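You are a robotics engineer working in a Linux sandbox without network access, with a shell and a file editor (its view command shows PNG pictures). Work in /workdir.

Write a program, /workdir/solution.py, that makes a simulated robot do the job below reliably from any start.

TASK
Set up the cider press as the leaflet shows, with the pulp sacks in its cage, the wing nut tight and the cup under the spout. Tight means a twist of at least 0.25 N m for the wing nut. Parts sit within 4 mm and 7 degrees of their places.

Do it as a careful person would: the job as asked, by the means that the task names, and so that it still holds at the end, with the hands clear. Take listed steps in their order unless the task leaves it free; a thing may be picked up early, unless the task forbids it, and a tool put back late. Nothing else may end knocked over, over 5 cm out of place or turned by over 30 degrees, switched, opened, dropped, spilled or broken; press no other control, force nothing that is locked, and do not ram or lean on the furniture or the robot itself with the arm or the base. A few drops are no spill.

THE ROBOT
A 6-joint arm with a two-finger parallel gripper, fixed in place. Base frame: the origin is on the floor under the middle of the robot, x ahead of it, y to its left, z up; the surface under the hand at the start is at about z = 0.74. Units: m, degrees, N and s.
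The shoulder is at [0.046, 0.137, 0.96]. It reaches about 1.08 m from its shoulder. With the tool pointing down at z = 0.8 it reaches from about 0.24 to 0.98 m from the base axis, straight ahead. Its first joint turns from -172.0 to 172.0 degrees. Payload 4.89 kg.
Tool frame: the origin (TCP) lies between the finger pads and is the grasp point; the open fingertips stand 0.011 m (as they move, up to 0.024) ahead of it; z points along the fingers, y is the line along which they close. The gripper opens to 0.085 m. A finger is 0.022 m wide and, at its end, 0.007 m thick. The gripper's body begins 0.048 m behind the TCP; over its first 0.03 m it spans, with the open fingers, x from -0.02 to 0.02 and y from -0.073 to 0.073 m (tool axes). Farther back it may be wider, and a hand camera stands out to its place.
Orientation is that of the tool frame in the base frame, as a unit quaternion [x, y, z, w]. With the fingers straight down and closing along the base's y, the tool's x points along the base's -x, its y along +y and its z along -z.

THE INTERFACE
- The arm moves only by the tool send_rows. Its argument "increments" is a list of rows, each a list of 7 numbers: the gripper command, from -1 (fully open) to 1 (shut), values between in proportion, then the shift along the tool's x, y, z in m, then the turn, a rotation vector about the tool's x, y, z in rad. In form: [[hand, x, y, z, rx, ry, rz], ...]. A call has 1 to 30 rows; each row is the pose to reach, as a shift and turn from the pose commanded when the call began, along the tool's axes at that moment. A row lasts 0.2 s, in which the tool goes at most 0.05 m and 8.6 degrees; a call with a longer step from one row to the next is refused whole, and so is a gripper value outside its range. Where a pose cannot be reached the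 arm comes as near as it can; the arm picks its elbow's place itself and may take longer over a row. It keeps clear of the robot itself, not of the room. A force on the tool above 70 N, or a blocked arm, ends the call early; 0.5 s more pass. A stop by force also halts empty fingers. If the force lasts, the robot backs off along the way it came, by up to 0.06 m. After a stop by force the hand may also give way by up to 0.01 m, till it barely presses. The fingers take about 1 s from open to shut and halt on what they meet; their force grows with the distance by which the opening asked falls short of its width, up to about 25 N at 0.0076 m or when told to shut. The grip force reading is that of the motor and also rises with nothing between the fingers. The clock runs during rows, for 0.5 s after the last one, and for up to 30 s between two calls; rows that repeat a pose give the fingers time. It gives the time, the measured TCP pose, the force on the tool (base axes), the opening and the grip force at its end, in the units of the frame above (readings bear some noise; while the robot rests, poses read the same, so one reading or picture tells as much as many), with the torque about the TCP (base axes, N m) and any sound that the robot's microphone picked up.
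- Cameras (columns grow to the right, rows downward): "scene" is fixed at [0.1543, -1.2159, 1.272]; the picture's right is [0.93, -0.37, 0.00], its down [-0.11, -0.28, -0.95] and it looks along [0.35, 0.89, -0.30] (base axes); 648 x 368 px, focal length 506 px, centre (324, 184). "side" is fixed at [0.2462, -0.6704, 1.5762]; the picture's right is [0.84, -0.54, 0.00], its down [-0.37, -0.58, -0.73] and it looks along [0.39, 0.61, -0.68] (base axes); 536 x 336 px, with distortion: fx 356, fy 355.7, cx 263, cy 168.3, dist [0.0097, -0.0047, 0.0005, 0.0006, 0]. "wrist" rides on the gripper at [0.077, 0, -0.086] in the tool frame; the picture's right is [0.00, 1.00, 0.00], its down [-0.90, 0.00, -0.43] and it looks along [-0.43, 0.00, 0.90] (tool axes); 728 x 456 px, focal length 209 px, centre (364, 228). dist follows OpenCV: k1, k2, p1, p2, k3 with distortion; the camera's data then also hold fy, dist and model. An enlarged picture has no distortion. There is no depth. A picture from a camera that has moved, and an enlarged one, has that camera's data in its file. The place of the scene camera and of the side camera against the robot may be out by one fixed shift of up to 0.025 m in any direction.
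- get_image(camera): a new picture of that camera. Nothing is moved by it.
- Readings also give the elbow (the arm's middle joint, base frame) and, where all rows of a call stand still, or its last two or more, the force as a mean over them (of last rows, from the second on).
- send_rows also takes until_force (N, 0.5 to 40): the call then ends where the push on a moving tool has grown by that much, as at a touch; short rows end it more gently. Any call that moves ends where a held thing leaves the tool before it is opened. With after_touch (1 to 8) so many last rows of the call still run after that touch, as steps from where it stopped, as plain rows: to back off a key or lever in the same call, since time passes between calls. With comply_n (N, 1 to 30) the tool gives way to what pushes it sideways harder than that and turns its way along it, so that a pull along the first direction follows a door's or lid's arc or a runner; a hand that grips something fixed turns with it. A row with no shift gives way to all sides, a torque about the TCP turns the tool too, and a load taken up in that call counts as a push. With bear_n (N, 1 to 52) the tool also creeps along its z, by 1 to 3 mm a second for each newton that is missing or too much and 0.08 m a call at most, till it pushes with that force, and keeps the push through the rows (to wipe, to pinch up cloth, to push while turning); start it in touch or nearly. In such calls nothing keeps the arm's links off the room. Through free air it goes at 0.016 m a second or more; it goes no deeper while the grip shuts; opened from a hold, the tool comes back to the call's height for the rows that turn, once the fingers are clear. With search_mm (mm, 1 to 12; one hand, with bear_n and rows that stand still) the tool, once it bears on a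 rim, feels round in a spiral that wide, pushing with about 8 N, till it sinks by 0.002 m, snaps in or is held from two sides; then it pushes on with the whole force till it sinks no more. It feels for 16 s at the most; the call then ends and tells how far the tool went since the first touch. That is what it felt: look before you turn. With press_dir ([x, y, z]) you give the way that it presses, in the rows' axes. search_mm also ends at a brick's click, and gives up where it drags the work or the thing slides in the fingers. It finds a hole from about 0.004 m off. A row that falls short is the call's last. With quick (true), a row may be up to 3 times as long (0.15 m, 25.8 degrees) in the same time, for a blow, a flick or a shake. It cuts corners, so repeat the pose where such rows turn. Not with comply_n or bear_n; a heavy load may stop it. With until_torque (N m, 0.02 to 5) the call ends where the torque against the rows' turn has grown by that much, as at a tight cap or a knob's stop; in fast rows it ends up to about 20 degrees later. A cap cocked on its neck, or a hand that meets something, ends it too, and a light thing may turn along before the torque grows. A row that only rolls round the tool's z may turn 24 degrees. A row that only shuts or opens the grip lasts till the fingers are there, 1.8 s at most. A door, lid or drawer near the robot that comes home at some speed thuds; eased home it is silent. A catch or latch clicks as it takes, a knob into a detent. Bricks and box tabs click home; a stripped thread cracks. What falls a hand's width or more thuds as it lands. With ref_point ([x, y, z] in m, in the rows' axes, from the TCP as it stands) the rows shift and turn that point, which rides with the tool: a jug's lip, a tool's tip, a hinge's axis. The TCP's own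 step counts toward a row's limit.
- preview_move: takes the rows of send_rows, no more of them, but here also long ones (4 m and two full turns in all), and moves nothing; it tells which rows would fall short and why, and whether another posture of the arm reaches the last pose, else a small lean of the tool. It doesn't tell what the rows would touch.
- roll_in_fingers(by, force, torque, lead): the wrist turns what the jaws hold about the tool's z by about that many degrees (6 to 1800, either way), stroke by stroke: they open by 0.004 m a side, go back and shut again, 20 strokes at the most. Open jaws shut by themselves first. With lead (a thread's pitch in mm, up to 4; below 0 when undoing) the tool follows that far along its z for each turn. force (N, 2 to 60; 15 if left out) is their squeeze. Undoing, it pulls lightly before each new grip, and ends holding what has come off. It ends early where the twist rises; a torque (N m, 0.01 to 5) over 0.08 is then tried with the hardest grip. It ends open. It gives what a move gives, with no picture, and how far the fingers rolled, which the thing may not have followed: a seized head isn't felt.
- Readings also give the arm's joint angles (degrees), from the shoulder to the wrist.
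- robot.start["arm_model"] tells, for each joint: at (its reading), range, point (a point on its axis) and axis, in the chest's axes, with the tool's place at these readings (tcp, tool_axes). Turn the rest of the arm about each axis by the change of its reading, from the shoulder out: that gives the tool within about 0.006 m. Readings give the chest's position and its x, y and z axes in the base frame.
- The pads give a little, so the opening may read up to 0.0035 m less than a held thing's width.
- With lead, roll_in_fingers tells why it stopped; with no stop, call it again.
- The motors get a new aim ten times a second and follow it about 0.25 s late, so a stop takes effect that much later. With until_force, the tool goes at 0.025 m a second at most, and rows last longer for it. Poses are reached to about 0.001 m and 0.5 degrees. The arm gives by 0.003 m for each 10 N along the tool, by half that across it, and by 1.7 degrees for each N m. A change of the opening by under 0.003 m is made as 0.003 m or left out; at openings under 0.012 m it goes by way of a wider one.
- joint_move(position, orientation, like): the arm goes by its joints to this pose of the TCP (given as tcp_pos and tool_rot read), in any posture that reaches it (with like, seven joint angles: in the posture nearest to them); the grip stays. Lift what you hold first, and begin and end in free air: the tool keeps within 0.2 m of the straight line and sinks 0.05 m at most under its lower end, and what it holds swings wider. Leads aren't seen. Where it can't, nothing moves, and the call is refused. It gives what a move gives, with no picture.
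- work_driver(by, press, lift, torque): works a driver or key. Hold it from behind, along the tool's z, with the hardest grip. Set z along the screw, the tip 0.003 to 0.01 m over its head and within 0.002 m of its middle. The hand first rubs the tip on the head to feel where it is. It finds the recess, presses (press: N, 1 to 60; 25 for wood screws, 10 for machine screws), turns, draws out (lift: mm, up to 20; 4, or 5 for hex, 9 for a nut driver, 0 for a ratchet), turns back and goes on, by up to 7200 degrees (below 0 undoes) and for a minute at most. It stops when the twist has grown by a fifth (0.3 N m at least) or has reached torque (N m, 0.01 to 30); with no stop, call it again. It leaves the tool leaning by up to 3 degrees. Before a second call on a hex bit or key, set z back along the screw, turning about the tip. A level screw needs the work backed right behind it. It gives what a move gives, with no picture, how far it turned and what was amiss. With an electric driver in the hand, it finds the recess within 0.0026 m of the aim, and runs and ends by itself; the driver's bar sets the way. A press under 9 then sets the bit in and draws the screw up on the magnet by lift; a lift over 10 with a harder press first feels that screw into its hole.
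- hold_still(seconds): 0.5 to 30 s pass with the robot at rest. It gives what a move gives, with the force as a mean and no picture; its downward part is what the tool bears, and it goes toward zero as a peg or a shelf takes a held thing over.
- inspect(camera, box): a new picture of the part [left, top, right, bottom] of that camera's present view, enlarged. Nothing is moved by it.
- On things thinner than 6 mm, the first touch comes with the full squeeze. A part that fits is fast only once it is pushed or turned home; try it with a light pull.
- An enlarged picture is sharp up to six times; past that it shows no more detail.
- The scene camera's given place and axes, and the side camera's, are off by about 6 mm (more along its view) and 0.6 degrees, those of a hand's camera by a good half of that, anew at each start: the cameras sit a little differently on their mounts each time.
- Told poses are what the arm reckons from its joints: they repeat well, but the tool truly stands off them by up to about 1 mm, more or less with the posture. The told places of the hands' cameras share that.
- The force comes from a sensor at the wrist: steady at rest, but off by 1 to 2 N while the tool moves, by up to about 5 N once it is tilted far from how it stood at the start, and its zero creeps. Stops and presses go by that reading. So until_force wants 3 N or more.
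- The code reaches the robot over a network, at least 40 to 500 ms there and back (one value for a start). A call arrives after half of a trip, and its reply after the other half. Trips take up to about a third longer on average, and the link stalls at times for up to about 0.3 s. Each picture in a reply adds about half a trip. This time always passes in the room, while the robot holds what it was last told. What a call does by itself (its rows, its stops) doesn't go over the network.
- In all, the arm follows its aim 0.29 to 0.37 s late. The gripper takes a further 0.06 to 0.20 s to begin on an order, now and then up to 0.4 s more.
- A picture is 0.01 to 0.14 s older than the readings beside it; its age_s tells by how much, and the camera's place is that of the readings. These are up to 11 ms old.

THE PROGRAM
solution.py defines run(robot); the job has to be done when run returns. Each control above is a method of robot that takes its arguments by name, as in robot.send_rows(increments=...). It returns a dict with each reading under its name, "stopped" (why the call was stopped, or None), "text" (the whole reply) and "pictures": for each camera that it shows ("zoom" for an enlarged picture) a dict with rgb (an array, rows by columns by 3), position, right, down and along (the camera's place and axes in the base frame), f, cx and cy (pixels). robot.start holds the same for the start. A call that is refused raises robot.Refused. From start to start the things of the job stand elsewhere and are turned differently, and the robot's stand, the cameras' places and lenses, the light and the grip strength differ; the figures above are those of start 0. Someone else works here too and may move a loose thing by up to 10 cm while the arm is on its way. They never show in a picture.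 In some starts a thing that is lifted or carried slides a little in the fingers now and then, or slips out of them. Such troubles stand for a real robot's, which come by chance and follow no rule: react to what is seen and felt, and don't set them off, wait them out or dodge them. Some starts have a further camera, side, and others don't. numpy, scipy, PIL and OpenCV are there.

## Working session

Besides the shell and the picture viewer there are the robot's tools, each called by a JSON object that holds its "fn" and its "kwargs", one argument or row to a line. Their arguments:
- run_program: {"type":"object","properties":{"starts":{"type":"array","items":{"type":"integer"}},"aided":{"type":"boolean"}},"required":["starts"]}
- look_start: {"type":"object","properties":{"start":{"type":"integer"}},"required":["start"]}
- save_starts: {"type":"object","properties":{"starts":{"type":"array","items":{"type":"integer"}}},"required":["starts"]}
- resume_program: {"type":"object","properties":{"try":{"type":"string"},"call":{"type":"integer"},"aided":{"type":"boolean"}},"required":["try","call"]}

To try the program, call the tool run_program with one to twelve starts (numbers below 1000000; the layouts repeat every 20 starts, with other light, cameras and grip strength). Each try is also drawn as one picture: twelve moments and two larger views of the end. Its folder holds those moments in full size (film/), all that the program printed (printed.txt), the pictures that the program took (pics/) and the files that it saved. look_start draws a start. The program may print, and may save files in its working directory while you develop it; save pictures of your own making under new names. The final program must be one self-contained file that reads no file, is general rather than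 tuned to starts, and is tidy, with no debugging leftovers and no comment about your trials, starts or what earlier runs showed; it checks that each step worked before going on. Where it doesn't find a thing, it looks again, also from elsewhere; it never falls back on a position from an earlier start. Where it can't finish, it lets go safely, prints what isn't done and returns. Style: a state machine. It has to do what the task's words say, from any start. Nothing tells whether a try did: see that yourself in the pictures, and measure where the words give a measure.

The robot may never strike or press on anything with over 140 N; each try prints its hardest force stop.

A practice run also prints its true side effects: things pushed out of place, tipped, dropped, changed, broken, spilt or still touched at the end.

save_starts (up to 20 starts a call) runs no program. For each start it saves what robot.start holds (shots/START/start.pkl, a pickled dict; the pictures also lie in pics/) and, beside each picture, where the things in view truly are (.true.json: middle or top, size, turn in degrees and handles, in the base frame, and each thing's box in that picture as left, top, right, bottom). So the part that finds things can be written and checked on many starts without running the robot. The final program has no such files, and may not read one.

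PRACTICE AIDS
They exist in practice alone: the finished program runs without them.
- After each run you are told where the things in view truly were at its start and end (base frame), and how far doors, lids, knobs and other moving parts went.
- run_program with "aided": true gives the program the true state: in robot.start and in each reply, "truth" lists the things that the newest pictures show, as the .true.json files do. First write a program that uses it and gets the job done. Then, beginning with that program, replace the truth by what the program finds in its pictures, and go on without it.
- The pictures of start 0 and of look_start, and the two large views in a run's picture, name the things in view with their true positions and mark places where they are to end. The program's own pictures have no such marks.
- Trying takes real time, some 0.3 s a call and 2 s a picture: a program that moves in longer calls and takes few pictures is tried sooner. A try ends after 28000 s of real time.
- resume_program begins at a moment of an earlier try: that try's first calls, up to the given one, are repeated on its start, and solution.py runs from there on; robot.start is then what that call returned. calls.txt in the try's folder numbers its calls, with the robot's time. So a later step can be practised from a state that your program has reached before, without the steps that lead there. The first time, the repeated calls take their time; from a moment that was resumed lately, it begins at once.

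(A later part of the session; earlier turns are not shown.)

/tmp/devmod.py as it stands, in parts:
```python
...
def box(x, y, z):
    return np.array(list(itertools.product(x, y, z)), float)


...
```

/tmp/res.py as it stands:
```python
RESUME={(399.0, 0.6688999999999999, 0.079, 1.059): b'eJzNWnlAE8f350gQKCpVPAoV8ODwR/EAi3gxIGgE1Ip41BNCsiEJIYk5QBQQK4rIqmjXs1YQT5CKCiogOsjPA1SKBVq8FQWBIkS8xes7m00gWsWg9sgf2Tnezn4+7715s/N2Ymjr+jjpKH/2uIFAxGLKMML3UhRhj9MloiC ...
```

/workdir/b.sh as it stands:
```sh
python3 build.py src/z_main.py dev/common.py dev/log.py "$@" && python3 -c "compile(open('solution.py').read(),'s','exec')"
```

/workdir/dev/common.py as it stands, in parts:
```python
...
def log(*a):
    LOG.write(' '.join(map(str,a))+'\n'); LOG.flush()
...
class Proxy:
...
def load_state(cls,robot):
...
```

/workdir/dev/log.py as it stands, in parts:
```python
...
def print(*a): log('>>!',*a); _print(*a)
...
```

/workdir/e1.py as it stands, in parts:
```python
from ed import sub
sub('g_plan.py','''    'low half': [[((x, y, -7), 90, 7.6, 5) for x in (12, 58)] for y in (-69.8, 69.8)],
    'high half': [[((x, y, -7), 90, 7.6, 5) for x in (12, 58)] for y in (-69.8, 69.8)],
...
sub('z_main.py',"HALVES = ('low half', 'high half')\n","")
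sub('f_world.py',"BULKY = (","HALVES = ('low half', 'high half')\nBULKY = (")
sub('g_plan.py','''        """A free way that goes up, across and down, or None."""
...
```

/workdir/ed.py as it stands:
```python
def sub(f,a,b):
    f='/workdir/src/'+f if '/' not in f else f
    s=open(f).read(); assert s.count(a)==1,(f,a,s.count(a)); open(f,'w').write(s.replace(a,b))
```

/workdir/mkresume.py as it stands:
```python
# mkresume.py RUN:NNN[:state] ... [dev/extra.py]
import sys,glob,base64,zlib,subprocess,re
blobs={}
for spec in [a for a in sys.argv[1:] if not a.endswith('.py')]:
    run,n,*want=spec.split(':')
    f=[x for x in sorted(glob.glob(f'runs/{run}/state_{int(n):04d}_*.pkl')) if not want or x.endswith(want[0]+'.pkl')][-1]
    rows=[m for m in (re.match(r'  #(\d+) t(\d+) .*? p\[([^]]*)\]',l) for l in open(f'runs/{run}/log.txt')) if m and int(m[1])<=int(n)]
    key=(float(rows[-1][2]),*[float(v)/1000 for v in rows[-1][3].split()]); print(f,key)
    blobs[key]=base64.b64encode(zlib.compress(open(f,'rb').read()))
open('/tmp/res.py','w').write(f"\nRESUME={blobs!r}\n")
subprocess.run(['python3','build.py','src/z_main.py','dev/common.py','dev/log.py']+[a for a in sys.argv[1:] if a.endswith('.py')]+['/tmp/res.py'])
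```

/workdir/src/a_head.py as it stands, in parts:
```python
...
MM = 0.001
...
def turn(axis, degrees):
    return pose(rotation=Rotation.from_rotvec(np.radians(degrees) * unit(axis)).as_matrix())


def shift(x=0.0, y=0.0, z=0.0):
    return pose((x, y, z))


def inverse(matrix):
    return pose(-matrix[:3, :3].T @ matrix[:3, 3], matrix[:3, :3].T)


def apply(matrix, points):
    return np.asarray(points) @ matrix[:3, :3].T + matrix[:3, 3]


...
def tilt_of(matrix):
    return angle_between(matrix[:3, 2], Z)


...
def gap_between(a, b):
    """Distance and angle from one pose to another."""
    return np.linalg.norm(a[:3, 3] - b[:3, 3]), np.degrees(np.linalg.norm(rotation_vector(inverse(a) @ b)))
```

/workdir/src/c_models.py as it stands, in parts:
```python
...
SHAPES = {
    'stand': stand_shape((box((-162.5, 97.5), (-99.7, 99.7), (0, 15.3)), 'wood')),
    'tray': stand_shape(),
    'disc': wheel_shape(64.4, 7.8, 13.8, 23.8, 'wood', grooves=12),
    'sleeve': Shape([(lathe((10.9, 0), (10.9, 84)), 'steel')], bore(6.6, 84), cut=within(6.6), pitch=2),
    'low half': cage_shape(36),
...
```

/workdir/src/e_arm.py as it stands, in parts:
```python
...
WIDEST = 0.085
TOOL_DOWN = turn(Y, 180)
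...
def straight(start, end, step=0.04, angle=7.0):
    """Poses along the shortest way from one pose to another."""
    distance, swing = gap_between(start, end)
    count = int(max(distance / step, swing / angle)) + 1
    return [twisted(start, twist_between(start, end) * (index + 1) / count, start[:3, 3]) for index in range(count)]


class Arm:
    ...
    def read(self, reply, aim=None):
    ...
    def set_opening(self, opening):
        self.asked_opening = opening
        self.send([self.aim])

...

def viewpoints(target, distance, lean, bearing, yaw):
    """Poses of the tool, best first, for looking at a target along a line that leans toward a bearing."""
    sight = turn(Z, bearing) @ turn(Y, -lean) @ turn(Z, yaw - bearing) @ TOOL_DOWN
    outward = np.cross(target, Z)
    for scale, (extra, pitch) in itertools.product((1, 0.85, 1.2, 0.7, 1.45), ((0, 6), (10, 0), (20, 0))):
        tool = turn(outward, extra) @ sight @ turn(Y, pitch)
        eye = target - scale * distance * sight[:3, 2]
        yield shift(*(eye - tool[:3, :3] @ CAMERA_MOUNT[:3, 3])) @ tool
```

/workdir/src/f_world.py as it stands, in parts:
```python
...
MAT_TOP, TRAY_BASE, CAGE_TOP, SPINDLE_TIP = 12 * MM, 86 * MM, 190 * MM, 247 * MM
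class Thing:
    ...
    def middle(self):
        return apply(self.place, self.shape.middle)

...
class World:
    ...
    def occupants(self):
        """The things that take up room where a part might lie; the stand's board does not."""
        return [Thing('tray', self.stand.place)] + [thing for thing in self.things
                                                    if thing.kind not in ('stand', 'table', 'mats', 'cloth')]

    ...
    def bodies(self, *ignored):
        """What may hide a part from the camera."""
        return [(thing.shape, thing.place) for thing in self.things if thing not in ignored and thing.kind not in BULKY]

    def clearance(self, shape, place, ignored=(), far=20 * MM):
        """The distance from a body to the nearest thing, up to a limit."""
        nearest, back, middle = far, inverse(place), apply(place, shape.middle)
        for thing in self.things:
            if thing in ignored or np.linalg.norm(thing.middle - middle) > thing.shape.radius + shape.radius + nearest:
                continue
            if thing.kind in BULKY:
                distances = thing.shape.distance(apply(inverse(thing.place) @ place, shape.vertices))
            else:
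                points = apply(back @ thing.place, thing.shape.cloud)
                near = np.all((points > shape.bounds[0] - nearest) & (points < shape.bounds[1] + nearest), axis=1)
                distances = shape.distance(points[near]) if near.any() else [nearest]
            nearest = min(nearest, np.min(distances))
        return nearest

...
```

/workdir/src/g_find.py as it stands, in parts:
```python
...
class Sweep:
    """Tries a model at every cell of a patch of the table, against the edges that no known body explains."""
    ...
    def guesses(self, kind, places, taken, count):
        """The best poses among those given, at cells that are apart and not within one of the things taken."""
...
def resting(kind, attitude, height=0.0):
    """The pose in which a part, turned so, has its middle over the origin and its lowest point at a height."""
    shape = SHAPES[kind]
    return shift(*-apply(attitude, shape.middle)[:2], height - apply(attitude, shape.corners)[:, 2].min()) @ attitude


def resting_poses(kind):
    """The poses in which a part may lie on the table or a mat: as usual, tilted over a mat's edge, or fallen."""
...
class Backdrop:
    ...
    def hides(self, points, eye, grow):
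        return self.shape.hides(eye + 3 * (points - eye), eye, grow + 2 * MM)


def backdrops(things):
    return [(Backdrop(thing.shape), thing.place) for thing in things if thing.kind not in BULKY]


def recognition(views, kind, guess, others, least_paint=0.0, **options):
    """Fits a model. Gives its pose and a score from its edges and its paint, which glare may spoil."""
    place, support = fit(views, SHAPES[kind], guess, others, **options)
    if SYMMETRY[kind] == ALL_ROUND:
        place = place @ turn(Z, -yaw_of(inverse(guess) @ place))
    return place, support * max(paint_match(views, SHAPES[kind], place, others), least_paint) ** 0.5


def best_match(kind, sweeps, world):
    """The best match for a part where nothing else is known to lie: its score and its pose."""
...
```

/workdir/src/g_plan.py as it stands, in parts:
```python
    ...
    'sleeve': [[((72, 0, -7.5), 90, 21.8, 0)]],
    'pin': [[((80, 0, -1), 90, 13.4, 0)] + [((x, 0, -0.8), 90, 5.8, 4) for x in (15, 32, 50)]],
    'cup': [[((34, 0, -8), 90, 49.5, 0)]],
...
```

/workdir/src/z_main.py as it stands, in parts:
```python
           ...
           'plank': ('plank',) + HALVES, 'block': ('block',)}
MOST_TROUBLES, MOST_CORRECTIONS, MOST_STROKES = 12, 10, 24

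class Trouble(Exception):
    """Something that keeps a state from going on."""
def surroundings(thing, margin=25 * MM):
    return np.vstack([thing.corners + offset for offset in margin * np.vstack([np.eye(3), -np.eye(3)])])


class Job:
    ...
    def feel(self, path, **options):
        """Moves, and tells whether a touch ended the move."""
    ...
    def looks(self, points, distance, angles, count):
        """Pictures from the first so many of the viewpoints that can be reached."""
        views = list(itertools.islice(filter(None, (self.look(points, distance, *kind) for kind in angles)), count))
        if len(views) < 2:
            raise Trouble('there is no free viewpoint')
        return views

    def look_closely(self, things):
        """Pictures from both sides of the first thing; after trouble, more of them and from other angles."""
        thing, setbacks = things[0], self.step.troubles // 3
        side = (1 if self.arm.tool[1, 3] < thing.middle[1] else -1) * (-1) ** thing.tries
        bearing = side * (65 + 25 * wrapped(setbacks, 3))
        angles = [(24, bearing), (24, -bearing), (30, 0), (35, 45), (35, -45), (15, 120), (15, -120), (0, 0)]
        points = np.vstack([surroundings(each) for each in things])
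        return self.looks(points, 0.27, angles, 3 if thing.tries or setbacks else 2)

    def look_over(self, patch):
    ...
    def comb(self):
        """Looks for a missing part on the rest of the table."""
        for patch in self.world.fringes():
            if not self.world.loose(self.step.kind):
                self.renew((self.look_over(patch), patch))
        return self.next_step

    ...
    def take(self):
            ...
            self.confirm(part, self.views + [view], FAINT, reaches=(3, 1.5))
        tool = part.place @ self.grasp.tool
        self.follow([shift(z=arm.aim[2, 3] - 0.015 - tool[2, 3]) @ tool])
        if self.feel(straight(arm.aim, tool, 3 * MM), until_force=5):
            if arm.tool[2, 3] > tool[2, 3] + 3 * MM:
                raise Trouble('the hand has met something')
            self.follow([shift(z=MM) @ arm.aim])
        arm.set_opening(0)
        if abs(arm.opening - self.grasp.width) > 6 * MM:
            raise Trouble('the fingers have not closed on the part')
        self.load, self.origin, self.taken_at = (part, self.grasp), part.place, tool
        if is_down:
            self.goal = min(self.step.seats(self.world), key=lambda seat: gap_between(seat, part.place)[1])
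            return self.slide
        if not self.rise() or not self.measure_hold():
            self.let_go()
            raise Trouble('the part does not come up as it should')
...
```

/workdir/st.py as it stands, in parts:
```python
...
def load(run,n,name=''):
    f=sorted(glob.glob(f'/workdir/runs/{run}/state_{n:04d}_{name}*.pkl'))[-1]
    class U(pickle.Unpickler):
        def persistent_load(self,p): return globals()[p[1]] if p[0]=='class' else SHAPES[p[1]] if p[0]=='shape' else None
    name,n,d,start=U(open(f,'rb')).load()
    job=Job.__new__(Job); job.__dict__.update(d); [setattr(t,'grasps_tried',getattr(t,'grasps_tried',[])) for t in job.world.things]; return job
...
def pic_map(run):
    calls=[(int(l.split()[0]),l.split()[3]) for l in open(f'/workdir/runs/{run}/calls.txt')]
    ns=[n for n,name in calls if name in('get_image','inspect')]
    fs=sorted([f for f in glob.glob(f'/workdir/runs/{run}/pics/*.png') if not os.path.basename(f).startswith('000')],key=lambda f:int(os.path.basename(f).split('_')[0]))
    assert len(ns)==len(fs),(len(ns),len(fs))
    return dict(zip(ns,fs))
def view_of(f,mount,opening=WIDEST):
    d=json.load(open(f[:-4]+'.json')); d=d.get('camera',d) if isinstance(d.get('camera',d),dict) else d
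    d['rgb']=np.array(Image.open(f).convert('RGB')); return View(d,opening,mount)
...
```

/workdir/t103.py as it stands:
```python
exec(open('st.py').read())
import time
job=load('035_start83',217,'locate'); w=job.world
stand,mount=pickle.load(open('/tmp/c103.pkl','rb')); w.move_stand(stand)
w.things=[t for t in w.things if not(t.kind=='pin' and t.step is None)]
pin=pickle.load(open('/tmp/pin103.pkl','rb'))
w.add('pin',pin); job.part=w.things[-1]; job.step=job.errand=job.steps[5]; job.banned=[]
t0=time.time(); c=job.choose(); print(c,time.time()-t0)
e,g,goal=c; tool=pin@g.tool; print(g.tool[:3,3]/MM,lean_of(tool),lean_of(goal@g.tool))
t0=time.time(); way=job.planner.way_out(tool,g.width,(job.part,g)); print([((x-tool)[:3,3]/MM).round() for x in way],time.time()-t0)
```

View /workdir/v/a.png

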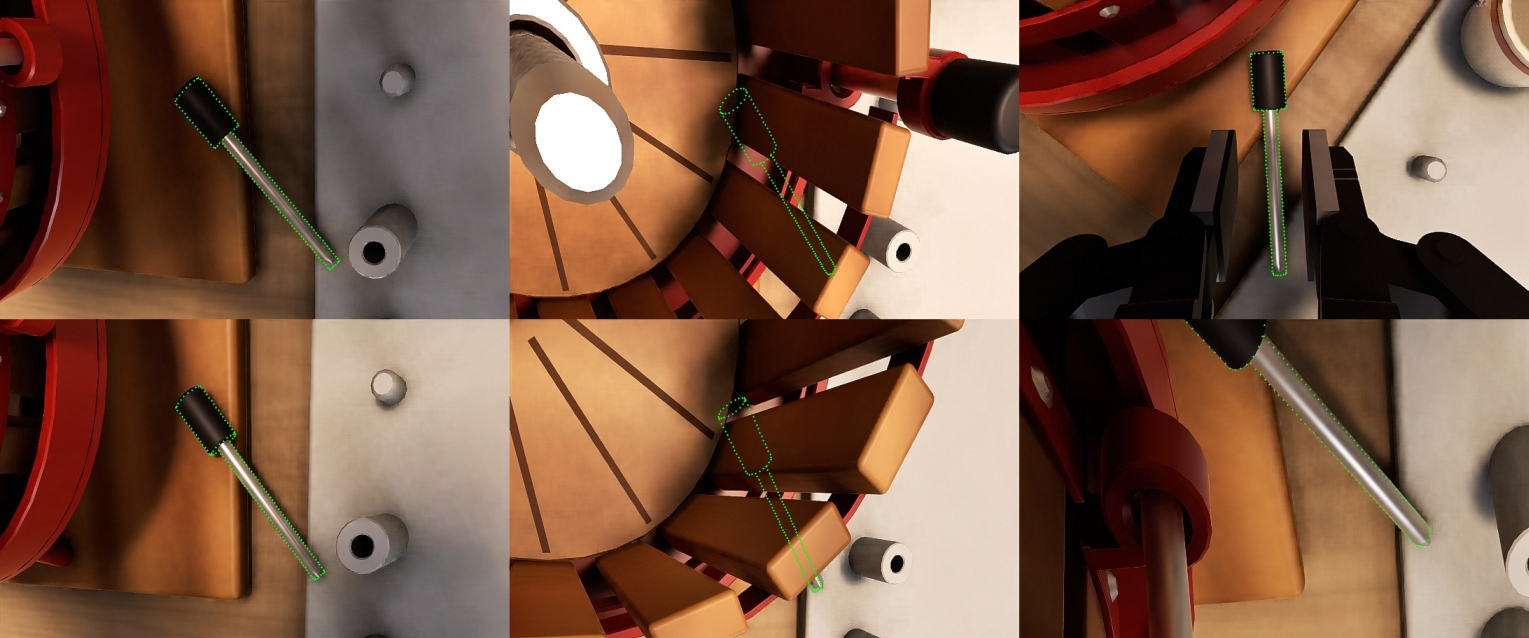

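```bash
cd /workdir; export OMP_NUM_THREADS=1; python3 - <<'E'
from ed import sub
sub('g_plan.py',"""    'pin': [[((80, 0, -1), 90, 13.4, 0)] + [((x, 0, -0.8), 90, 5.8, 4) for x in (15, 32, 50)]],""",
"""    'pin': [[((80, 0, -1), 90, 13.4, 0)] + [((x, 0, floor), 90, 5.8, cost) for x in (14, 26, 38, 50)
                                            for floor, cost in ((-5, 3), (-1, 7))]],""")
sub('f_world.py','''    def clearance(self, shape, place, ignored=(), far=20 * MM):''','''    def behind_press(self, thing, eye):
        """Whether the press hides much of a thing on the table from an eye."""
        points = apply(thing.place, thing.shape.skin[::10])
        hidden = [other.shape.hides(apply(inverse(other.place), points), apply(inverse(other.place), eye))
                  for other in self.things if other is self.stand or other.step]
        return thing.middle[2] < self.table + TRAY_BASE and np.any(hidden, axis=0).mean() > 0.3

    def clearance(self, shape, place, ignored=(), far=20 * MM):''')
sub('z_main.py','''        points = np.vstack([surroundings(each) for each in things])
        return self.looks(points, 0.27, angles, 3 if thing.tries or setbacks else 2)
''','''        hidden = [angle for angle in angles
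                  if self.world.behind_press(thing, thing.middle + 0.27 * leaning(*angle)[:3, 2])]
        count = 3 if thing.tries or setbacks or set(hidden) & set(angles[:2]) else 2
        points = np.vstack([surroundings(each) for each in things])
        return self.looks(points, 0.27, sorted(angles, key=hidden.count), count)
''')
sub('e_arm.py','''def viewpoints(target''','''def leaning(lean, bearing):
    """The turn that makes a downward line lean toward a bearing."""
    return turn(Z, bearing) @ turn(Y, -lean) @ turn(Z, -bearing)


def viewpoints(target''')
sub('e_arm.py','sight = turn(Z, bearing) @ turn(Y, -lean) @ turn(Z, yaw - bearing) @ TOOL_DOWN','sight = leaning(lean, bearing) @ turn(Z, yaw) @ TOOL_DOWN')
sub('z_main.py','if abs(arm.opening - self.grasp.width) > 6 * MM:','if abs(arm.opening - self.grasp.width) > min(6 * MM, self.grasp.width / 2):')
E
cat > dev/exp4.py <<'E'

import random
DROPS={'spindle sleeve':4,'left cage pin':4,'right cage pin':3}
class Exp(Dev):
    """natural flow; some parts are dropped from heights like those of real slips"""
    left=None
    STOP=('locate','sack')
    def rise(self):
        if self.left is None: self.left=dict(DROPS)
        part=self.part; name=self.step.name
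        if not self.load or not self.left.get(name) or self.errand is not self.step or gap_between(self.arm.aim,self.taken_at)[0]>.01: return super().rise()
        self.left[name]-=1; log('>> troubles so far',self.step.troubles); self.step.troubles=0; part.grasps_tried=[]
        arm=self.arm; h=random.uniform(.05 if part.kind=='pin' else .03,.135)
        self.feel(straight(arm.aim,shift(z=h)@arm.aim,.02))
        self.load=None; part.place=self.origin
        arm.set_opening(min(arm.opening+.008,WIDEST)); self.robot.hold_still(seconds=1)
        raise Trouble(f'DROP {h/MM:.0f}')
def run(robot):
    job,state=load_state(Exp,Proxy(robot)) if RESUME else (Exp(Proxy(robot)),None)
    try: job.run(state)
    except Exception:
        log(traceback.format_exc()); print(traceback.format_exc()[-300:])
E
timeout 200 python3 t103.py; sh b.sh dev/exp4.py
```

```text
(<__main__.Shifting object at 0x7f7e8259b380>, <__main__.Grasp object at 0x7f7e7ffad630>, array([[-0.1, -0.4, -0.9,  0.8],
       [ 0. , -0.9,  0.4, -0.1],
       [-1. ,  0. ,  0.1,  0.8],
       [ 0. ,  0. ,  0. ,  1. ]])) 5.38338041305542
[-20.4   0.   32.5] 25.633233588664307 25.640680830269304
[array([0., 0., 0.]), array([0., 0., 5.]), array([2., 5., 5.]), array([4., 9., 5.]), array([ 6., 14.,  5.])] 0.012762784957885742
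```

{"fn": "run_program", "kwargs": {
  "starts": [1,4,7,9],
  "aided": true
}}

```text
start 1: the program ran to its end; ended at 927 s after 580 calls; force stops 0; side effects: none; picture: runs/041_start1/film.png
truly, at the start (base frame, m): cider press stand middle [0.75, 0.145, 0.863], turned -90.0 degrees; drain disc middle [0.855, -0.06, 0.764], turned -90.0 degrees; spindle sleeve middle [0.749, 0.381, 0.794], turned 107.0 degrees; low eyed cage half middle [0.869, 0.49, 0.802], turned -90.0 degrees; high eyed cage half middle [0.73, 0.549, 0.802], turned 64.0 degrees; cage pin middle [0.9, 0.308, 0.798], turned -90.0 degrees; apple pulp sack middle [0.567, 0.45, 0.775], turned 75.0 degrees; half moon plank middle [0.714, -0.062, 0.767], turned -90.0 degrees; pressing block middle [0.634, -0.062, 0.765], turned 0.0 degrees; cage pin middle [0.85, 0.308, 0.798], turned -90.0 degrees; apple pulp sack middle [0.647, 0.373, 0.787], turned -90.0 degrees; half moon plank middle [0.69, -0.283, 0.767], turned 103.0 degrees; pressing block middle [0.557, -0.279, 0.753], turned 137.0 degrees; thrust plate middle [0.886, -0.282, 0.763], turned 180.0 degrees; cider cup middle [0.733, 0.293, 0.776], turned -47.0 degrees; wing nut middle [0.79, -0.23, 0.768], turned -90.0 degrees
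truly, at the end (base frame, m): cider press stand middle [0.75, 0.145, 0.863], turned -90.0 degrees; drain disc middle [0.782, 0.146, 0.842], turned -89.0 degrees; spindle sleeve middle [0.782, 0.146, 0.896], turned 66.0 degrees; low eyed cage half middle [0.816, 0.145, 0.88], turned -90.0 degrees; high eyed cage half middle [0.749, 0.147, 0.88], turned 90.0 degrees; cage pin middle [0.782, 0.233, 0.898], turned 158.0 degrees; apple pulp sack middle [0.567, 0.45, 0.775], turned 75.0 degrees; half moon plank middle [0.714, -0.062, 0.767], turned -90.0 degrees; pressing block middle [0.634, -0.062, 0.765], turned 0.0 degrees; cage pin middle [0.783, 0.06, 0.898], turned -84.0 degrees; apple pulp sack middle [0.647, 0.373, 0.787], turned -90.0 degrees; half moon plank middle [0.69, -0.283, 0.767], turned 103.0 degrees; pressing block middle [0.557, -0.279, 0.753], turned 137.0 degrees; thrust plate middle [0.886, -0.282, 0.763], turned 180.0 degrees; cider cup middle [0.733, 0.293, 0.776], turned -47.0 degrees; wing nut middle [0.79, -0.23, 0.768], turned -90.0 degrees
spindle sleeve: DROP 98
spindle sleeve: DROP 70
spindle sleeve: DROP 84
spindle sleeve: DROP 85
left cage pin: DROP 100
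left cage pin: DROP 92
left cage pin: DROP 63
left cage pin: DROP 78
right cage pin: DROP 64
right cage pin: DROP 81
right cage pin: DROP 86

start 4: the program ran to its end; ended at 884 s after 545 calls; force stops 0; side effects: none; picture: runs/041_start4/film.png
truly, at the start (base frame, m): cider press stand middle [0.65, 0.095, 0.863], turned -90.0 degrees; drain disc middle [0.755, -0.11, 0.764], turned -90.0 degrees; spindle sleeve middle [0.712, 0.28, 0.794], turned 2.0 degrees; low eyed cage half middle [0.769, 0.44, 0.802], turned -90.0 degrees; high eyed cage half middle [0.652, 0.44, 0.802], turned -90.0 degrees; cage pin middle [0.8, 0.258, 0.798], turned -90.0 degrees; apple pulp sack middle [0.484, 0.484, 0.775], turned 85.0 degrees; half moon plank middle [0.614, -0.112, 0.767], turned -90.0 degrees; pressing block middle [0.534, -0.112, 0.765], turned 0.0 degrees; cage pin middle [0.75, 0.258, 0.798], turned -90.0 degrees; apple pulp sack middle [0.524, 0.324, 0.787], turned -176.0 degrees; half moon plank middle [0.614, -0.278, 0.767], turned -90.0 degrees; pressing block middle [0.492, -0.281, 0.762], turned 124.0 degrees; thrust plate middle [0.78, -0.28, 0.763], turned -90.0 degrees; cider cup middle [0.625, 0.26, 0.776], turned -90.0 degrees; wing nut middle [0.69, -0.28, 0.768], turned -90.0 degrees
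truly, at the end (base frame, m): cider press stand middle [0.65, 0.095, 0.863], turned -90.0 degrees; drain disc middle [0.682, 0.095, 0.842], turned -59.0 degrees; spindle sleeve middle [0.682, 0.095, 0.896], turned -54.0 degrees; low eyed cage half middle [0.715, 0.096, 0.88], turned -90.0 degrees; high eyed cage half middle [0.648, 0.096, 0.88], turned 90.0 degrees; cage pin middle [0.681, 0.183, 0.898], turned -130.0 degrees; apple pulp sack middle [0.484, 0.484, 0.775], turned 85.0 degrees; half moon plank middle [0.614, -0.112, 0.767], turned -90.0 degrees; pressing block middle [0.534, -0.112, 0.765], turned 0.0 degrees; cage pin middle [0.683, 0.01, 0.898], turned -30.0 degrees; apple pulp sack middle [0.524, 0.324, 0.787], turned -176.0 degrees; half moon plank middle [0.614, -0.278, 0.767], turned -90.0 degrees; pressing block middle [0.492, -0.281, 0.762], turned 124.0 degrees; thrust plate middle [0.78, -0.28, 0.763], turned -90.0 degrees; cider cup middle [0.625, 0.26, 0.776], turned -90.0 degrees; wing nut middle [0.69, -0.28, 0.768], turned -90.0 degrees
spindle sleeve: DROP 64
spindle sleeve: DROP 49
spindle sleeve: DROP 104
spindle sleeve: DROP 110
left cage pin: DROP 124
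left cage pin: DROP 67
left cage pin: DROP 69
left cage pin: DROP 106
right cage pin: DROP 96
right cage pin: DROP 132
right cage pin: DROP 128

start 7: the program ran to its end; ended at 821 s after 532 calls; force stops 0; side effects: none; picture: runs/041_start7/film.png
truly, at the start (base frame, m): cider press stand middle [0.65, 0.045, 0.863], turned -90.0 degrees; drain disc middle [0.755, -0.16, 0.764], turned -90.0 degrees; spindle sleeve middle [0.787, 0.26, 0.794], turned -102.0 degrees; low eyed cage half middle [0.769, 0.39, 0.802], turned -90.0 degrees; high eyed cage half middle [0.652, 0.39, 0.802], turned -90.0 degrees; cage pin middle [0.799, 0.208, 0.798], turned -90.0 degrees; apple pulp sack middle [0.437, 0.39, 0.775], turned -11.0 degrees; half moon plank middle [0.614, -0.162, 0.767], turned -90.0 degrees; pressing block middle [0.534, -0.162, 0.765], turned 0.0 degrees; cage pin middle [0.749, 0.208, 0.798], turned -90.0 degrees; apple pulp sack middle [0.484, 0.218, 0.783], turned -160.0 degrees; half moon plank middle [0.61, -0.379, 0.767], turned 83.0 degrees; pressing block middle [0.453, -0.25, 0.753], turned 107.0 degrees; thrust plate middle [0.78, -0.33, 0.763], turned -90.0 degrees; cider cup middle [0.625, 0.21, 0.776], turned -90.0 degrees; wing nut middle [0.69, -0.33, 0.768], turned -90.0 degrees
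truly, at the end (base frame, m): cider press stand middle [0.65, 0.045, 0.863], turned -90.0 degrees; drain disc middle [0.683, 0.045, 0.842], turned -59.0 degrees; spindle sleeve middle [0.682, 0.045, 0.896], turned -112.0 degrees; low eyed cage half middle [0.716, 0.045, 0.88], turned -90.0 degrees; high eyed cage half middle [0.648, 0.046, 0.88], turned 90.0 degrees; cage pin middle [0.683, 0.133, 0.898], turned 169.0 degrees; apple pulp sack middle [0.437, 0.39, 0.775], turned -11.0 degrees; half moon plank middle [0.614, -0.162, 0.767], turned -90.0 degrees; pressing block middle [0.534, -0.162, 0.765], turned 0.0 degrees; cage pin middle [0.681, -0.041, 0.898], turned 2.0 degrees; apple pulp sack middle [0.484, 0.218, 0.783], turned -160.0 degrees; half moon plank middle [0.61, -0.379, 0.767], turned 83.0 degrees; pressing block middle [0.453, -0.25, 0.753], turned 107.0 degrees; thrust plate middle [0.78, -0.33, 0.763], turned -90.0 degrees; cider cup middle [0.625, 0.21, 0.776], turned -90.0 degrees; wing nut middle [0.69, -0.33, 0.768], turned -90.0 degrees
drain disc: the part has slipped out of the fingers
spindle sleeve: DROP 99
spindle sleeve: DROP 104
spindle sleeve: the part has slipped out of the fingers
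spindle sleeve: DROP 80
left cage pin: DROP 95
left cage pin: DROP 103
left cage pin: DROP 79
left cage pin: DROP 76
right cage pin: DROP 96
right cage pin: DROP 69
right cage pin: DROP 119

start 9: the program ran to its end; ended at 1011 s after 668 calls; force stops 0; side effects: cp sleeve was dropped, not set down; picture: runs/041_start9/film.png
truly, at the start (base frame, m): cider press stand middle [0.65, 0.095, 0.863], turned -90.0 degrees; drain disc middle [0.755, -0.11, 0.764], turned -90.0 degrees; spindle sleeve middle [0.763, 0.309, 0.794], turned 10.0 degrees; low eyed cage half middle [0.775, 0.432, 0.802], turned -93.0 degrees; high eyed cage half middle [0.658, 0.437, 0.802], turned -93.0 degrees; cage pin middle [0.797, 0.249, 0.798], turned -93.0 degrees; apple pulp sack middle [0.473, 0.565, 0.763], turned -116.0 degrees; half moon plank middle [0.614, -0.112, 0.767], turned -90.0 degrees; pressing block middle [0.534, -0.112, 0.765], turned 0.0 degrees; cage pin middle [0.747, 0.251, 0.798], turned -93.0 degrees; apple pulp sack middle [0.548, 0.325, 0.787], turned -93.0 degrees; half moon plank middle [0.614, -0.278, 0.767], turned -90.0 degrees; pressing block middle [0.44, -0.216, 0.753], turned -18.0 degrees; thrust plate middle [0.772, -0.244, 0.763], turned -111.0 degrees; cider cup middle [0.677, 0.289, 0.776], turned -23.0 degrees; wing nut middle [0.69, -0.28, 0.768], turned -90.0 degrees
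truly, at the end (base frame, m): cider press stand middle [0.65, 0.095, 0.863], turned -90.0 degrees; drain disc middle [0.682, 0.094, 0.842], turned -91.0 degrees; spindle sleeve middle [0.682, 0.094, 0.896], turned -28.0 degrees; low eyed cage half middle [0.716, 0.094, 0.88], turned -90.0 degrees; high eyed cage half middle [0.649, 0.093, 0.88], turned 91.0 degrees; cage pin middle [0.682, 0.18, 0.898], turned 129.0 degrees; apple pulp sack middle [0.473, 0.565, 0.763], turned -116.0 degrees; half moon plank middle [0.614, -0.112, 0.767], turned -90.0 degrees; pressing block middle [0.534, -0.112, 0.765], turned 0.0 degrees; cage pin middle [0.684, 0.006, 0.898], turned -39.0 degrees; apple pulp sack middle [0.547, 0.325, 0.787], turned -93.0 degrees; half moon plank middle [0.614, -0.278, 0.767], turned -90.0 degrees; pressing block middle [0.44, -0.216, 0.753], turned -18.0 degrees; thrust plate middle [0.772, -0.244, 0.763], turned -111.0 degrees; cider cup middle [0.677, 0.288, 0.776], turned -23.0 degrees; wing nut middle [0.69, -0.28, 0.768], turned -90.0 degrees
spindle sleeve: DROP 123
spindle sleeve: DROP 129
spindle sleeve: DROP 108
spindle sleeve: DROP 52
left cage pin: DROP 99
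left cage pin: DROP 68
left cage pin: DROP 53
left cage pin: DROP 62
right cage pin: DROP 70
right cage pin: DROP 72
right cage pin: the hand has no room to set the part down
right cage pin: the hand has no room to set the part down
right cage pin: DROP 81
```

```bash
cd /workdir; for s in 1 4 7 9; do echo == $s; grep -E '^>>!|troubles so far|found|grasp lean.*(Parking|Shifting)' runs/041_start$s/log.txt | tail -n +2 | cut -c1-110 | sed 's/>> troubles so far/T/; s/>>! //' | tr '\n' ';' | cut -c1-1500; echo; done
```

```text
== 1
T 0;spindle sleeve: DROP 98;T 1;spindle sleeve: DROP 70;T 1;spindle sleeve: DROP 84;T 1;spindle sleeve: DROP 85;T 0;left cage pin: DROP 100;T 1;left cage pin: DROP 92;>  found pin[850, 310, 800]/6;T 2;left cage pin: DROP 63;T 1;left cage pin: DROP 78;T 0;right cage pin: DROP 64;>  found pin[853, 309, 799]/4;T 2;right cage pin: DROP 81;>  found pin[849, 312, 800]/3;T 2;right cage pin: DROP 86;>  found pin[851, 308, 799]/4;

== 4
T 0;spindle sleeve: DROP 64;T 1;spindle sleeve: DROP 49;T 1;spindle sleeve: DROP 104;T 1;spindle sleeve: DROP 110;T 0;left cage pin: DROP 124;T 1;left cage pin: DROP 67;T 1;left cage pin: DROP 69;T 1;left cage pin: DROP 106;T 0;right cage pin: DROP 96;T 1;right cage pin: DROP 132;T 1;right cage pin: DROP 128;>  found pin[751, 259, 797]/5;

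== 7
drain disc: the part has slipped out of the fingers;T 0;spindle sleeve: DROP 99;T 1;spindle sleeve: DROP 104;T 1;spindle sleeve: the part has slipped out of the fingers;T 1;spindle sleeve: DROP 80;T 0;left cage pin: DROP 95;T 1;left cage pin: DROP 103;>  found pin[749, 212, 799]/4;T 2;left cage pin: DROP 79;T 1;left cage pin: DROP 76;T 0;right cage pin: DROP 96;T 1;right cage pin: DROP 69;T 1;right cage pin: DROP 119;

== 9
T 0;spindle sleeve: DROP 123;T 1;spindle sleeve: DROP 129;T 1;spindle sleeve: DROP 108;T 1;spindle sleeve: DROP 52;T 0;left cage pin: DROP 99;T 1;left cage pin: DROP 68;T 1;left cage pin: DROP 53;>  found pin[746, 256, 799]/4 peg[692, 256, 759]/4;T 2;left cage pin: DROP 62;T 0;right cage pin: DROP 70;T 1;right cage pin: DROP 72;>  found pin[805, 328, 749]/75;>  grasp lean 14/58 at [-23.4  -0.   60. ] Parking;right cage pin: the hand has no room to set the part down;right cage pin: the hand has no room to set the part down;>  grasp lean 12/12 at [-22.1   0.   77.6] Shifting;>  grasp lean 44/38 at [-19.7  -0.   94.8] Parking;T 7;right cage pin: DROP 81;
```

```bash
cd /workdir; grep -v '^  #' runs/041_start9/log.txt | awk '/DROP 72/{f=1} f' | cut -c1-190 | head -64
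```

```text
>>! right cage pin: DROP 72
== recover right cage pin #451 t676
== recheck_stand right cage pin #451 t676
== next_step right cage pin #458 t685
== locate right cage pin #458 t685
>  fit#464 pin x2 0.01 NO moved [ 1.9 -0.3 -4.3] 3deg | truth d[-54.7 -79.   39.4] yaw -1 tilt 3/86
== search right cage pin #464 t692
>  fit#475 cup x3 0.30 moved [-0.  -0.  -0.5] 1deg | truth d[-1.3  0.8 -2.2] yaw -2 tilt 1/0
>  found pin[805, 328, 749]/75
== next_step right cage pin #475 t704
== locate right cage pin #475 t704
>  fit#481 pin x2 0.27 moved [ 0.5 -2.8  0.6] 3deg | truth d[ 0.7  0.  -8.4] yaw -1 tilt 72/86
== plan right cage pin #481 t715
== take right cage pin #481 t715
>  grasp lean 14/58 at [-23.4  -0.   60. ] Parking
>  fit#485 pin x1 0.39 moved [-0.7  0.1  1.2] 1deg | truth d[-0.1  0.2 -7.1] yaw -1 tilt 72/86
>  fit#485 pin x3 0.33 moved [-0.7 -0.5  1.2] 3deg | truth d[-0.1 -0.5 -7.2] yaw -1 tilt 74/86
>  hold#490 0.32 [ 0.3 -0.4  0.1] [-0.  0. -0.] 0.68 [-1.1 -0.4 -5.3] [ -0. -10.  -0.] gap 6.1 prior | truth d[-0.4 -1.  -6. ] yaw -2 tilt 74/87
>  hold#492 0.30 [ 0.2 -0.3 -0. ] [-0.  0. -1.] 0.67 [-1.2 -0.2 -5.3] [ -0. -10.  -1.] gap 6.1 prior | truth d[-0.2 -0.9 -5.5] yaw -2 tilt 74/87
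== carry right cage pin #492 t736
>>! right cage pin: the hand has no room to set the part down
== recover right cage pin #492 t736
== carry right cage pin #492 t736
>>! right cage pin: the hand has no room to set the part down
== recover right cage pin #492 t736
>  lower#494 41.4 F[-0.6  1.2  0.8]
== recheck_stand right cage pin #496 t754
== next_step right cage pin #504 t766
== locate right cage pin #504 t766
>  fit#513 pin x3 0.43 moved [ 0.2 -1.8 -0.3] 2deg | truth d[ 0.  -1.7 -0.7] yaw -2 tilt 86/87
== plan right cage pin #513 t775
== take right cage pin #513 t775
>  grasp lean 12/12 at [-22.1   0.   77.6] Shifting
>  fit#517 pin x1 0.56 moved [-0.1  0.2 -1.8] 1deg | truth d[-0.1 -1.4 -2.5] yaw -2 tilt 85/87
>  fit#517 pin x4 0.46 moved [0.  0.2 0. ] 0deg | truth d[ 0.  -1.4 -0.7] yaw -2 tilt 86/87
>  hold#522 0.55 [ 0.2 -0.2  0.2] [ 0. -1. -1.] 0.56 [ 0.2 -0.2  2.6] [ 0.  4. -1.] gap 13.7 prior | truth d[-0.5 -2.2 -0.3] yaw -2 tilt 86/87
== carry right cage pin #522 t798
>  hold#526 0.40 [-0.  -0.   0.1] [-0.  0.  0.] 0.39 [ 0.3  0.  -2. ] [-0. -4. -0.] gap 13.7 prior | truth d[ 0.7 -1.  -0.6] yaw -1 tilt 86/85
== set_down right cage pin #526 t807
>  lower#529 5.6 F[-0.2  1.4  0.8]
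== release right cage pin #529 t814
== recheck_stand right cage pin #531 t818
== next_step right cage pin #540 t829
== locate right cage pin #540 t829
>  fit#549 pin x3 0.39 moved [-0.9 -0.9  1. ] 4deg | truth d[-0.5 -1.7 -1.9] yaw -2 tilt 82/87
== plan right cage pin #549 t835
== take right cage pin #549 t835
>  grasp lean 44/38 at [-19.7  -0.   94.8] Parking
>  fit#553 pin x1 0.48 moved [0.3 1.  0.9] 1deg | truth d[-0.2 -0.7 -1. ] yaw -1 tilt 83/87
>  fit#553 pin x4 0.41 moved [ 0.1  0.  -0.1] 0deg | truth d[-0.4 -1.6 -2. ] yaw -2 tilt 83/87
>  hold#558 0.80 [ 0.7 -0.1  0.4] [-1. -0. -1.] 0.82 [ 1.7 -0.1 -1.1] [-1. -0. -1.] gap 14.0 prior | truth d[ 0.2 -2.3 -1.8] yaw 1 tilt 83/86
== carry right cage pin #558 t852
>  hold#562 0.60 [ 0.1  0.  -0.2] [-0.  0. -0.] 0.58 [-1.8 -0.1 -0.4] [ 0. -2.  0.] gap 14.0 prior | truth d[-2.7  0.6  0.3] yaw -0 tilt 0/4
== set_down right cage pin #562 t862
>  lower#565 38.6 F[0.2 0.9 1.5]
>  lower#568 38.4 F[0.2 0.6 1.2]
>  lower#571 38.5 F[0.1 0.5 0.5]
>  lower#574 38.4 F[0.  0.4 0.5]
>  lower#577 38.6 F[0.  1.2 0. ]
>  lower#580 38.6 F[0.8 0.2 0.4]
>  lower#583 38.6 F[0.  0.8 0.9]
>  lower#586 38.3 F[-0.2  0.5 -0.1]
>  lower#589 38.5 F[0.5 0.6 0.7]
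>  lower#592 38.2 F[-0.4  1.   1. ]
```

```bash
cd /workdir; grep -v '^  #' runs/041_start9/log.txt | awk '/DROP 72/{f=1} f' | cut -c1-190 | sed -n '65,90p'; grep -E '^  #(56[3-9]|59[0-9]|60[0-5]) ' runs/041_start9/log.txt | cut -c1-120;  python3 - <<'E'
import cv2,numpy as np
a=cv2.imread('runs/041_start9/fit_0485_3.jpg'); b=np.hstack([cv2.imread(f'runs/041_start9/hold_{n:04d}.jpg') for n in (490,558,562)])
cv2.imwrite('v/a.png',cv2.resize(np.vstack([a,b]),None,fx=.7,fy=.7,interpolation=cv2.INTER_AREA))
E
```

```text
>  lower#595 38.4 F[-0.1  0.6  0. ]
>  lower#598 38.4 F[-0.1  0.7  0.3]
>  lower#601 2.4 F[0.3 1.3 0.7]
== release right cage pin #601 t915
== recheck_stand right cage pin #603 t919
== next_step right cage pin #610 t929
== locate right cage pin #610 t929
>  fit#619 pin x3 0.56 moved [-2.2 -2.4 -2.2] 4deg | truth d[-0.4 -0.8 -0.7] yaw -0 tilt 4/4
== plan right cage pin #619 t936
== take right cage pin #619 t936
>  grasp lean 4/8 at [-10.6  -0.   98.4] PinStep
>  fit#622 pin x1 0.60 moved [-0.4  0.4  0.1] 0deg | truth d[-0.8 -0.4 -0.6] yaw 0 tilt 4/4
>  fit#622 pin x4 0.58 moved [-0.1 -0.  -0.1] 0deg | truth d[-0.5 -0.8 -0.8] yaw -0 tilt 4/4
>> troubles so far 7
>>! right cage pin: DROP 81
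== recover right cage pin #628 t950
== recheck_stand right cage pin #628 t950
== next_step right cage pin #634 t959
== locate right cage pin #634 t959
>  fit#640 pin x2 0.29 moved [ 3.1 -7.5 -1.4] 2deg | truth d[ 1.6 -4.3 -2.1] yaw -2 tilt 2/4
== plan right cage pin #640 t965
== take right cage pin #640 t965
>  grasp lean 6/8 at [-10.6  -0.   98.4] PinStep
>  fit#643 pin x1 0.44 moved [-0.3  1.6  0.2] 1deg | truth d[ 1.3 -2.7 -2. ] yaw -2 tilt 1/4
>  fit#643 pin x3 0.41 moved [0.1 0.5 1.2] 1deg | truth d[ 1.8 -3.8 -0.9] yaw -2 tilt 2/4
>  hold#648 0.37 [2.2 0.  0.6] [-1.  1. -0.] 0.62 [ 5.  -0.   2.4] [-1.  9. -0.] gap 14.0 prior | truth d[ 1.2 -4.1  0.1] yaw -2 tilt 1/4
  #563 t863 send1 {'until_force': 6} p[810.1 234.7 895.9] F[0.8 0.7 0.1] T[-0.19, 0.06, 0.2] gap14.0 g21  
  #564 t864 send1 {'until_force': 8} p[810.2 234.6 895.9] F[0.7 0.7 0.2] T[-0.2, 0.06, 0.19] gap14.0 g20  
  #565 t867 send30 {'until_force': 4} p[810.2 235.  882.8] F[0.2 0.9 1.5] T[-0.21, -0.03, 0.17] gap14.0 g21 stopped in r
  #566 t868 send1  p[810.3 235.4 885.3] F[ 0.3  0.4 -0.4] T[-0.11, 0.03, 0.15] gap14.0 g21  
  #567 t869 send1 {'until_force': 8} p[810.9 235.7 885.3] F[0.4 0.3 0.6] T[-0.18, 0.0, 0.16] gap14.0 g21  
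  #568 t871 send30 {'until_force': 4} p[811.4 235.4 882.6] F[0.2 0.6 1.2] T[-0.15, -0.04, 0.14] gap14.0 g21 stopped in r
  #569 t872 send1  p[811.3 235.4 885.1] F[ 0.2  0.7 -0.6] T[-0.14, 0.02, 0.16] gap14.0 g21  
  #590 t896 send1  p[811.3 237.8 884.6] F[0.1 1.  0. ] T[-0.22, -0.03, 0.17] gap13.7 g20  
  #591 t897 send1 {'until_force': 8} p[809.8 237.6 885. ] F[ 0.2  0.4 -0.2] T[-0.14, 0.01, 0.13] gap13.7 g21  
  #592 t899 send30 {'until_force': 4} p[809.9 237.7 882.4] F[-0.4  1.   1. ] T[-0.19, -0.06, 0.11] gap13.7 g22 stopped i
  #593 t900 send1  p[809.7 237.8 885.1] F[ 0.1  0.4 -0.1] T[-0.15, 0.0, 0.13] gap13.7 g21  
  #594 t901 send1 {'until_force': 8} p[807.8 237.  885.5] F[0.1 0.5 0. ] T[-0.15, 0.01, 0.15] gap13.7 g21  
  #595 t902 send30 {'until_force': 4} p[807.7 237.4 882.6] F[-0.1  0.6  0. ] T[-0.12, -0.03, 0.12] gap13.7 g21 stopped i
  #596 t903 send1  p[808.6 236.8 885. ] F[-0.7  0.5 -0.3] T[-0.14, -0.08, 0.08] gap13.7 g21  
  #597 t904 send1 {'until_force': 8} p[807.8 234.7 885.3] F[ 0.6  0.  -0.3] T[-0.08, 0.04, 0.16] gap13.7 g21  
  #598 t906 send30 {'until_force': 4} p[807.9 234.7 882.6] F[-0.1  0.7  0.3] T[-0.16, -0.06, 0.12] gap13.7 g21 stopped i
  #599 t907 send1  p[808.  234.6 885.1] F[ 0.9  0.3 -0.1] T[-0.13, 0.07, 0.19] gap13.7 g21  
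  #600 t908 send1 {'until_force': 8} p[808.  233.5 885.2] F[ 0.4  0.4 -0.9] T[-0.08, 0.06, 0.16] gap13.7 g21  
  #601 t915 send30 {'until_force': 4} p[807.6 233.7 846.6] F[0.3 1.3 0.7] T[-0.18, 0.01, 0.18] gap13.7 g20 stopped in ro
  #602 t917 send1  p[807.6 233.7 846.6] F[0.1 0.9 0.5] T[-0.23, -0.02, 0.17] gap20.2 g0  mean force: [0.23, 0.95, 0.5]
  #603 t919 send1 {'until_force': 8} p[808.  233.6 876.5] F[ 0.6  0.1 -0.6] T[-0.04, 0.1, 0.15] gap20.2 g0  
  #605 t921 send2  p[807.2 233.9 948.5] F[-0.1  0.6  0.1] T[-0.17, -0.02, 0.12] gap85.3 g0  
```

View /workdir/v/a.png

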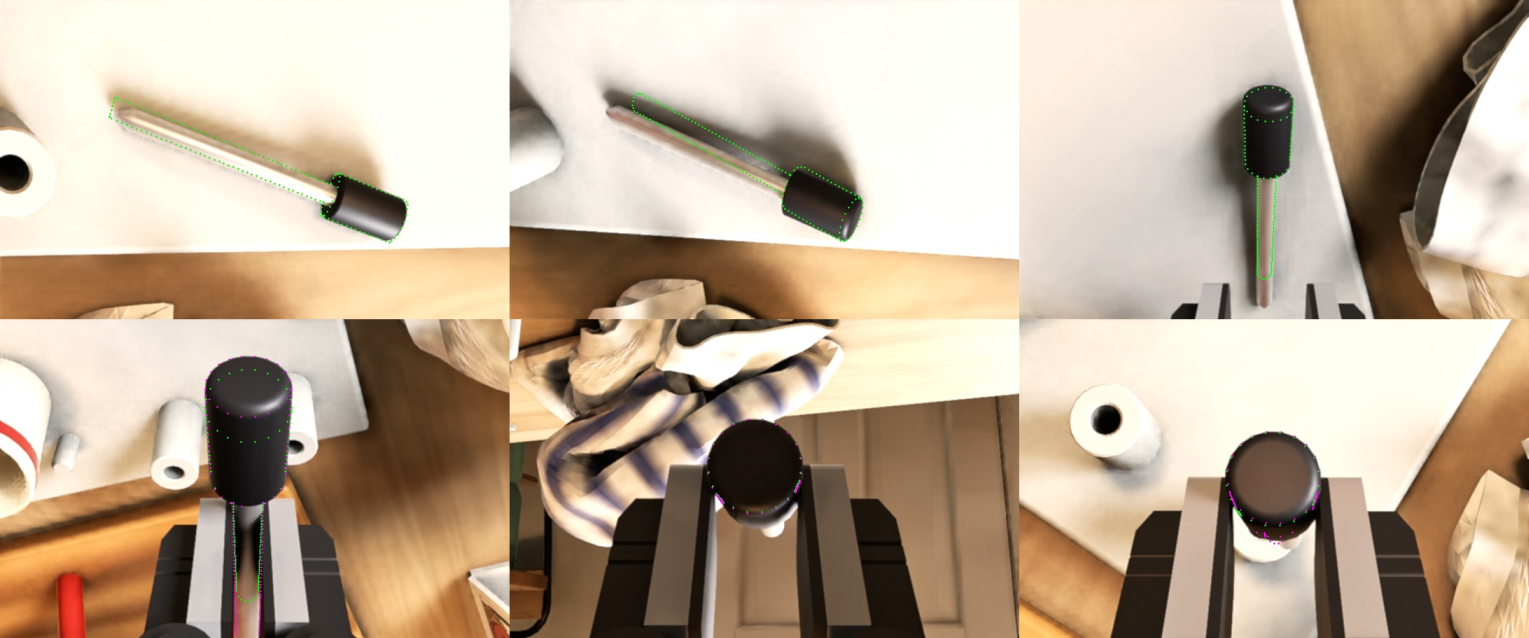

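```bash
cd /workdir; export OMP_NUM_THREADS=1; cat > t9.py <<'E'
exec(open('st.py').read())
run='041_start9'; m=pic_map(run); ks=sorted(m)
job=load(run,464,'search'); w=job.world; w.things.remove(job.part)
vs=[view_of(m[k],job.arm.mount) for k in ks if 464<k<=475]; print(len(vs))
patch = box((-0.2, 0.2), (-0.18, 0.18), (0,)) + np.r_[job.part.middle[:2], w.table]
sw=Sweep(vs,patch,w.table,backdrops(t for t in w.occupants() if t.kind!='holder'))
taken=w.occupants(); others=backdrops(taken)
for g in sw.guesses('pin',resting_poses('pin')[2],taken,4):
    p,s=recognition(vs,'pin',g,others,most=150,in_sight=.6); print(apply(g,SHAPES['pin'].middle)/MM,round(s,2),apply(p,SHAPES['pin'].middle)/MM,round(tilt_of(p)))
    for dz in (-.012,.012):
        p,s=recognition(vs,'pin',shift(z=dz)@g,others,most=150,in_sight=.6); print('     ',dz,round(s,2),apply(p,SHAPES['pin'].middle)/MM,round(tilt_of(p)))
s,p=best_match('pin',[sw],w); print('best',s,apply(p,SHAPES['pin'].middle)/MM,tilt_of(p))
v2=[view_of(m[k],job.arm.mount) for k in ks if 475<k<=481]
for yaw in (0,):
    g=shift(.8045,.325,w.table)@resting('pin',turn(Z,np.degrees(np.arctan2(p[1,2],p[0,2])))@turn(Y,88),MAT_TOP)
    for views in (vs,v2):
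        q,s=recognition(views,'pin',g,w.bodies(),reaches=(8,4,2,1)); print('from truth',round(s,2),apply(q,SHAPES['pin'].middle)/MM,round(tilt_of(q)))
E
timeout 300 python3 t9.py
```

```text
3
[805.3 327.  755.2] 0.2 [805.1 327.8 749. ] 75
      -0.012 0.21 [805.1 327.5 748.6] 75
      0.012 0.12 [804.3 326.6 761.4] 93
[703.3 216.  743.2] 0.01 [699.6 215.4 744.2] 92
      -0.012 0.01 [706.2 215.1 744.2] 92
      0.012 0.0 [695.2 215.6 744.3] 92
[781.3 213.  743.2] 0.02 [783.3 212.1 744.9] 94
      -0.012 0.03 [783.5 211.9 744.6] 93
      0.012 0.02 [783.1 212.9 747. ] 95
[652.3 219.  743.2] 0.0 [642.  218.3 746.1] 97
      -0.012 0.01 [652.1 219.7 736.5] 93
      0.012 0.0 [644.9 218.3 746.2] 96
best 0.19570043107778465 [805.1 327.8 749. ] 74.51819059275024
from truth 0.18 [804.9 327.4 748.8] 77
from truth 0.36 [804.8 323.5 757.4] 83
```

```bash
cd /workdir; python3 - <<'E'
from ed import sub
sub('z_main.py','MOST_TROUBLES, MOST_CORRECTIONS, MOST_STROKES = 12, 10, 24','MOST_TROUBLES, MOST_CORRECTIONS, MOST_STROKES = 20, 10, 24')
open('dev/xcomb.py','w').write('''
def run(robot):
    job,state=load_state(Dev,Proxy(robot)); w=job.world
    try:
        w.things.remove(job.part); w.things=[t for t in w.things if t.kind!='cup']; job.step=job.steps[-1]
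        job.comb(); job.step=job.steps[5]; job.comb()
    except Exception:
        log(traceback.format_exc()); print(traceback.format_exc()[-300:])
''')
E
python3 mkresume.py 041_start9:464:search dev/xcomb.py
```

```text
runs/041_start9/state_0464_search.pkl (692.0, 0.7857000000000001, 0.315, 0.97)
```

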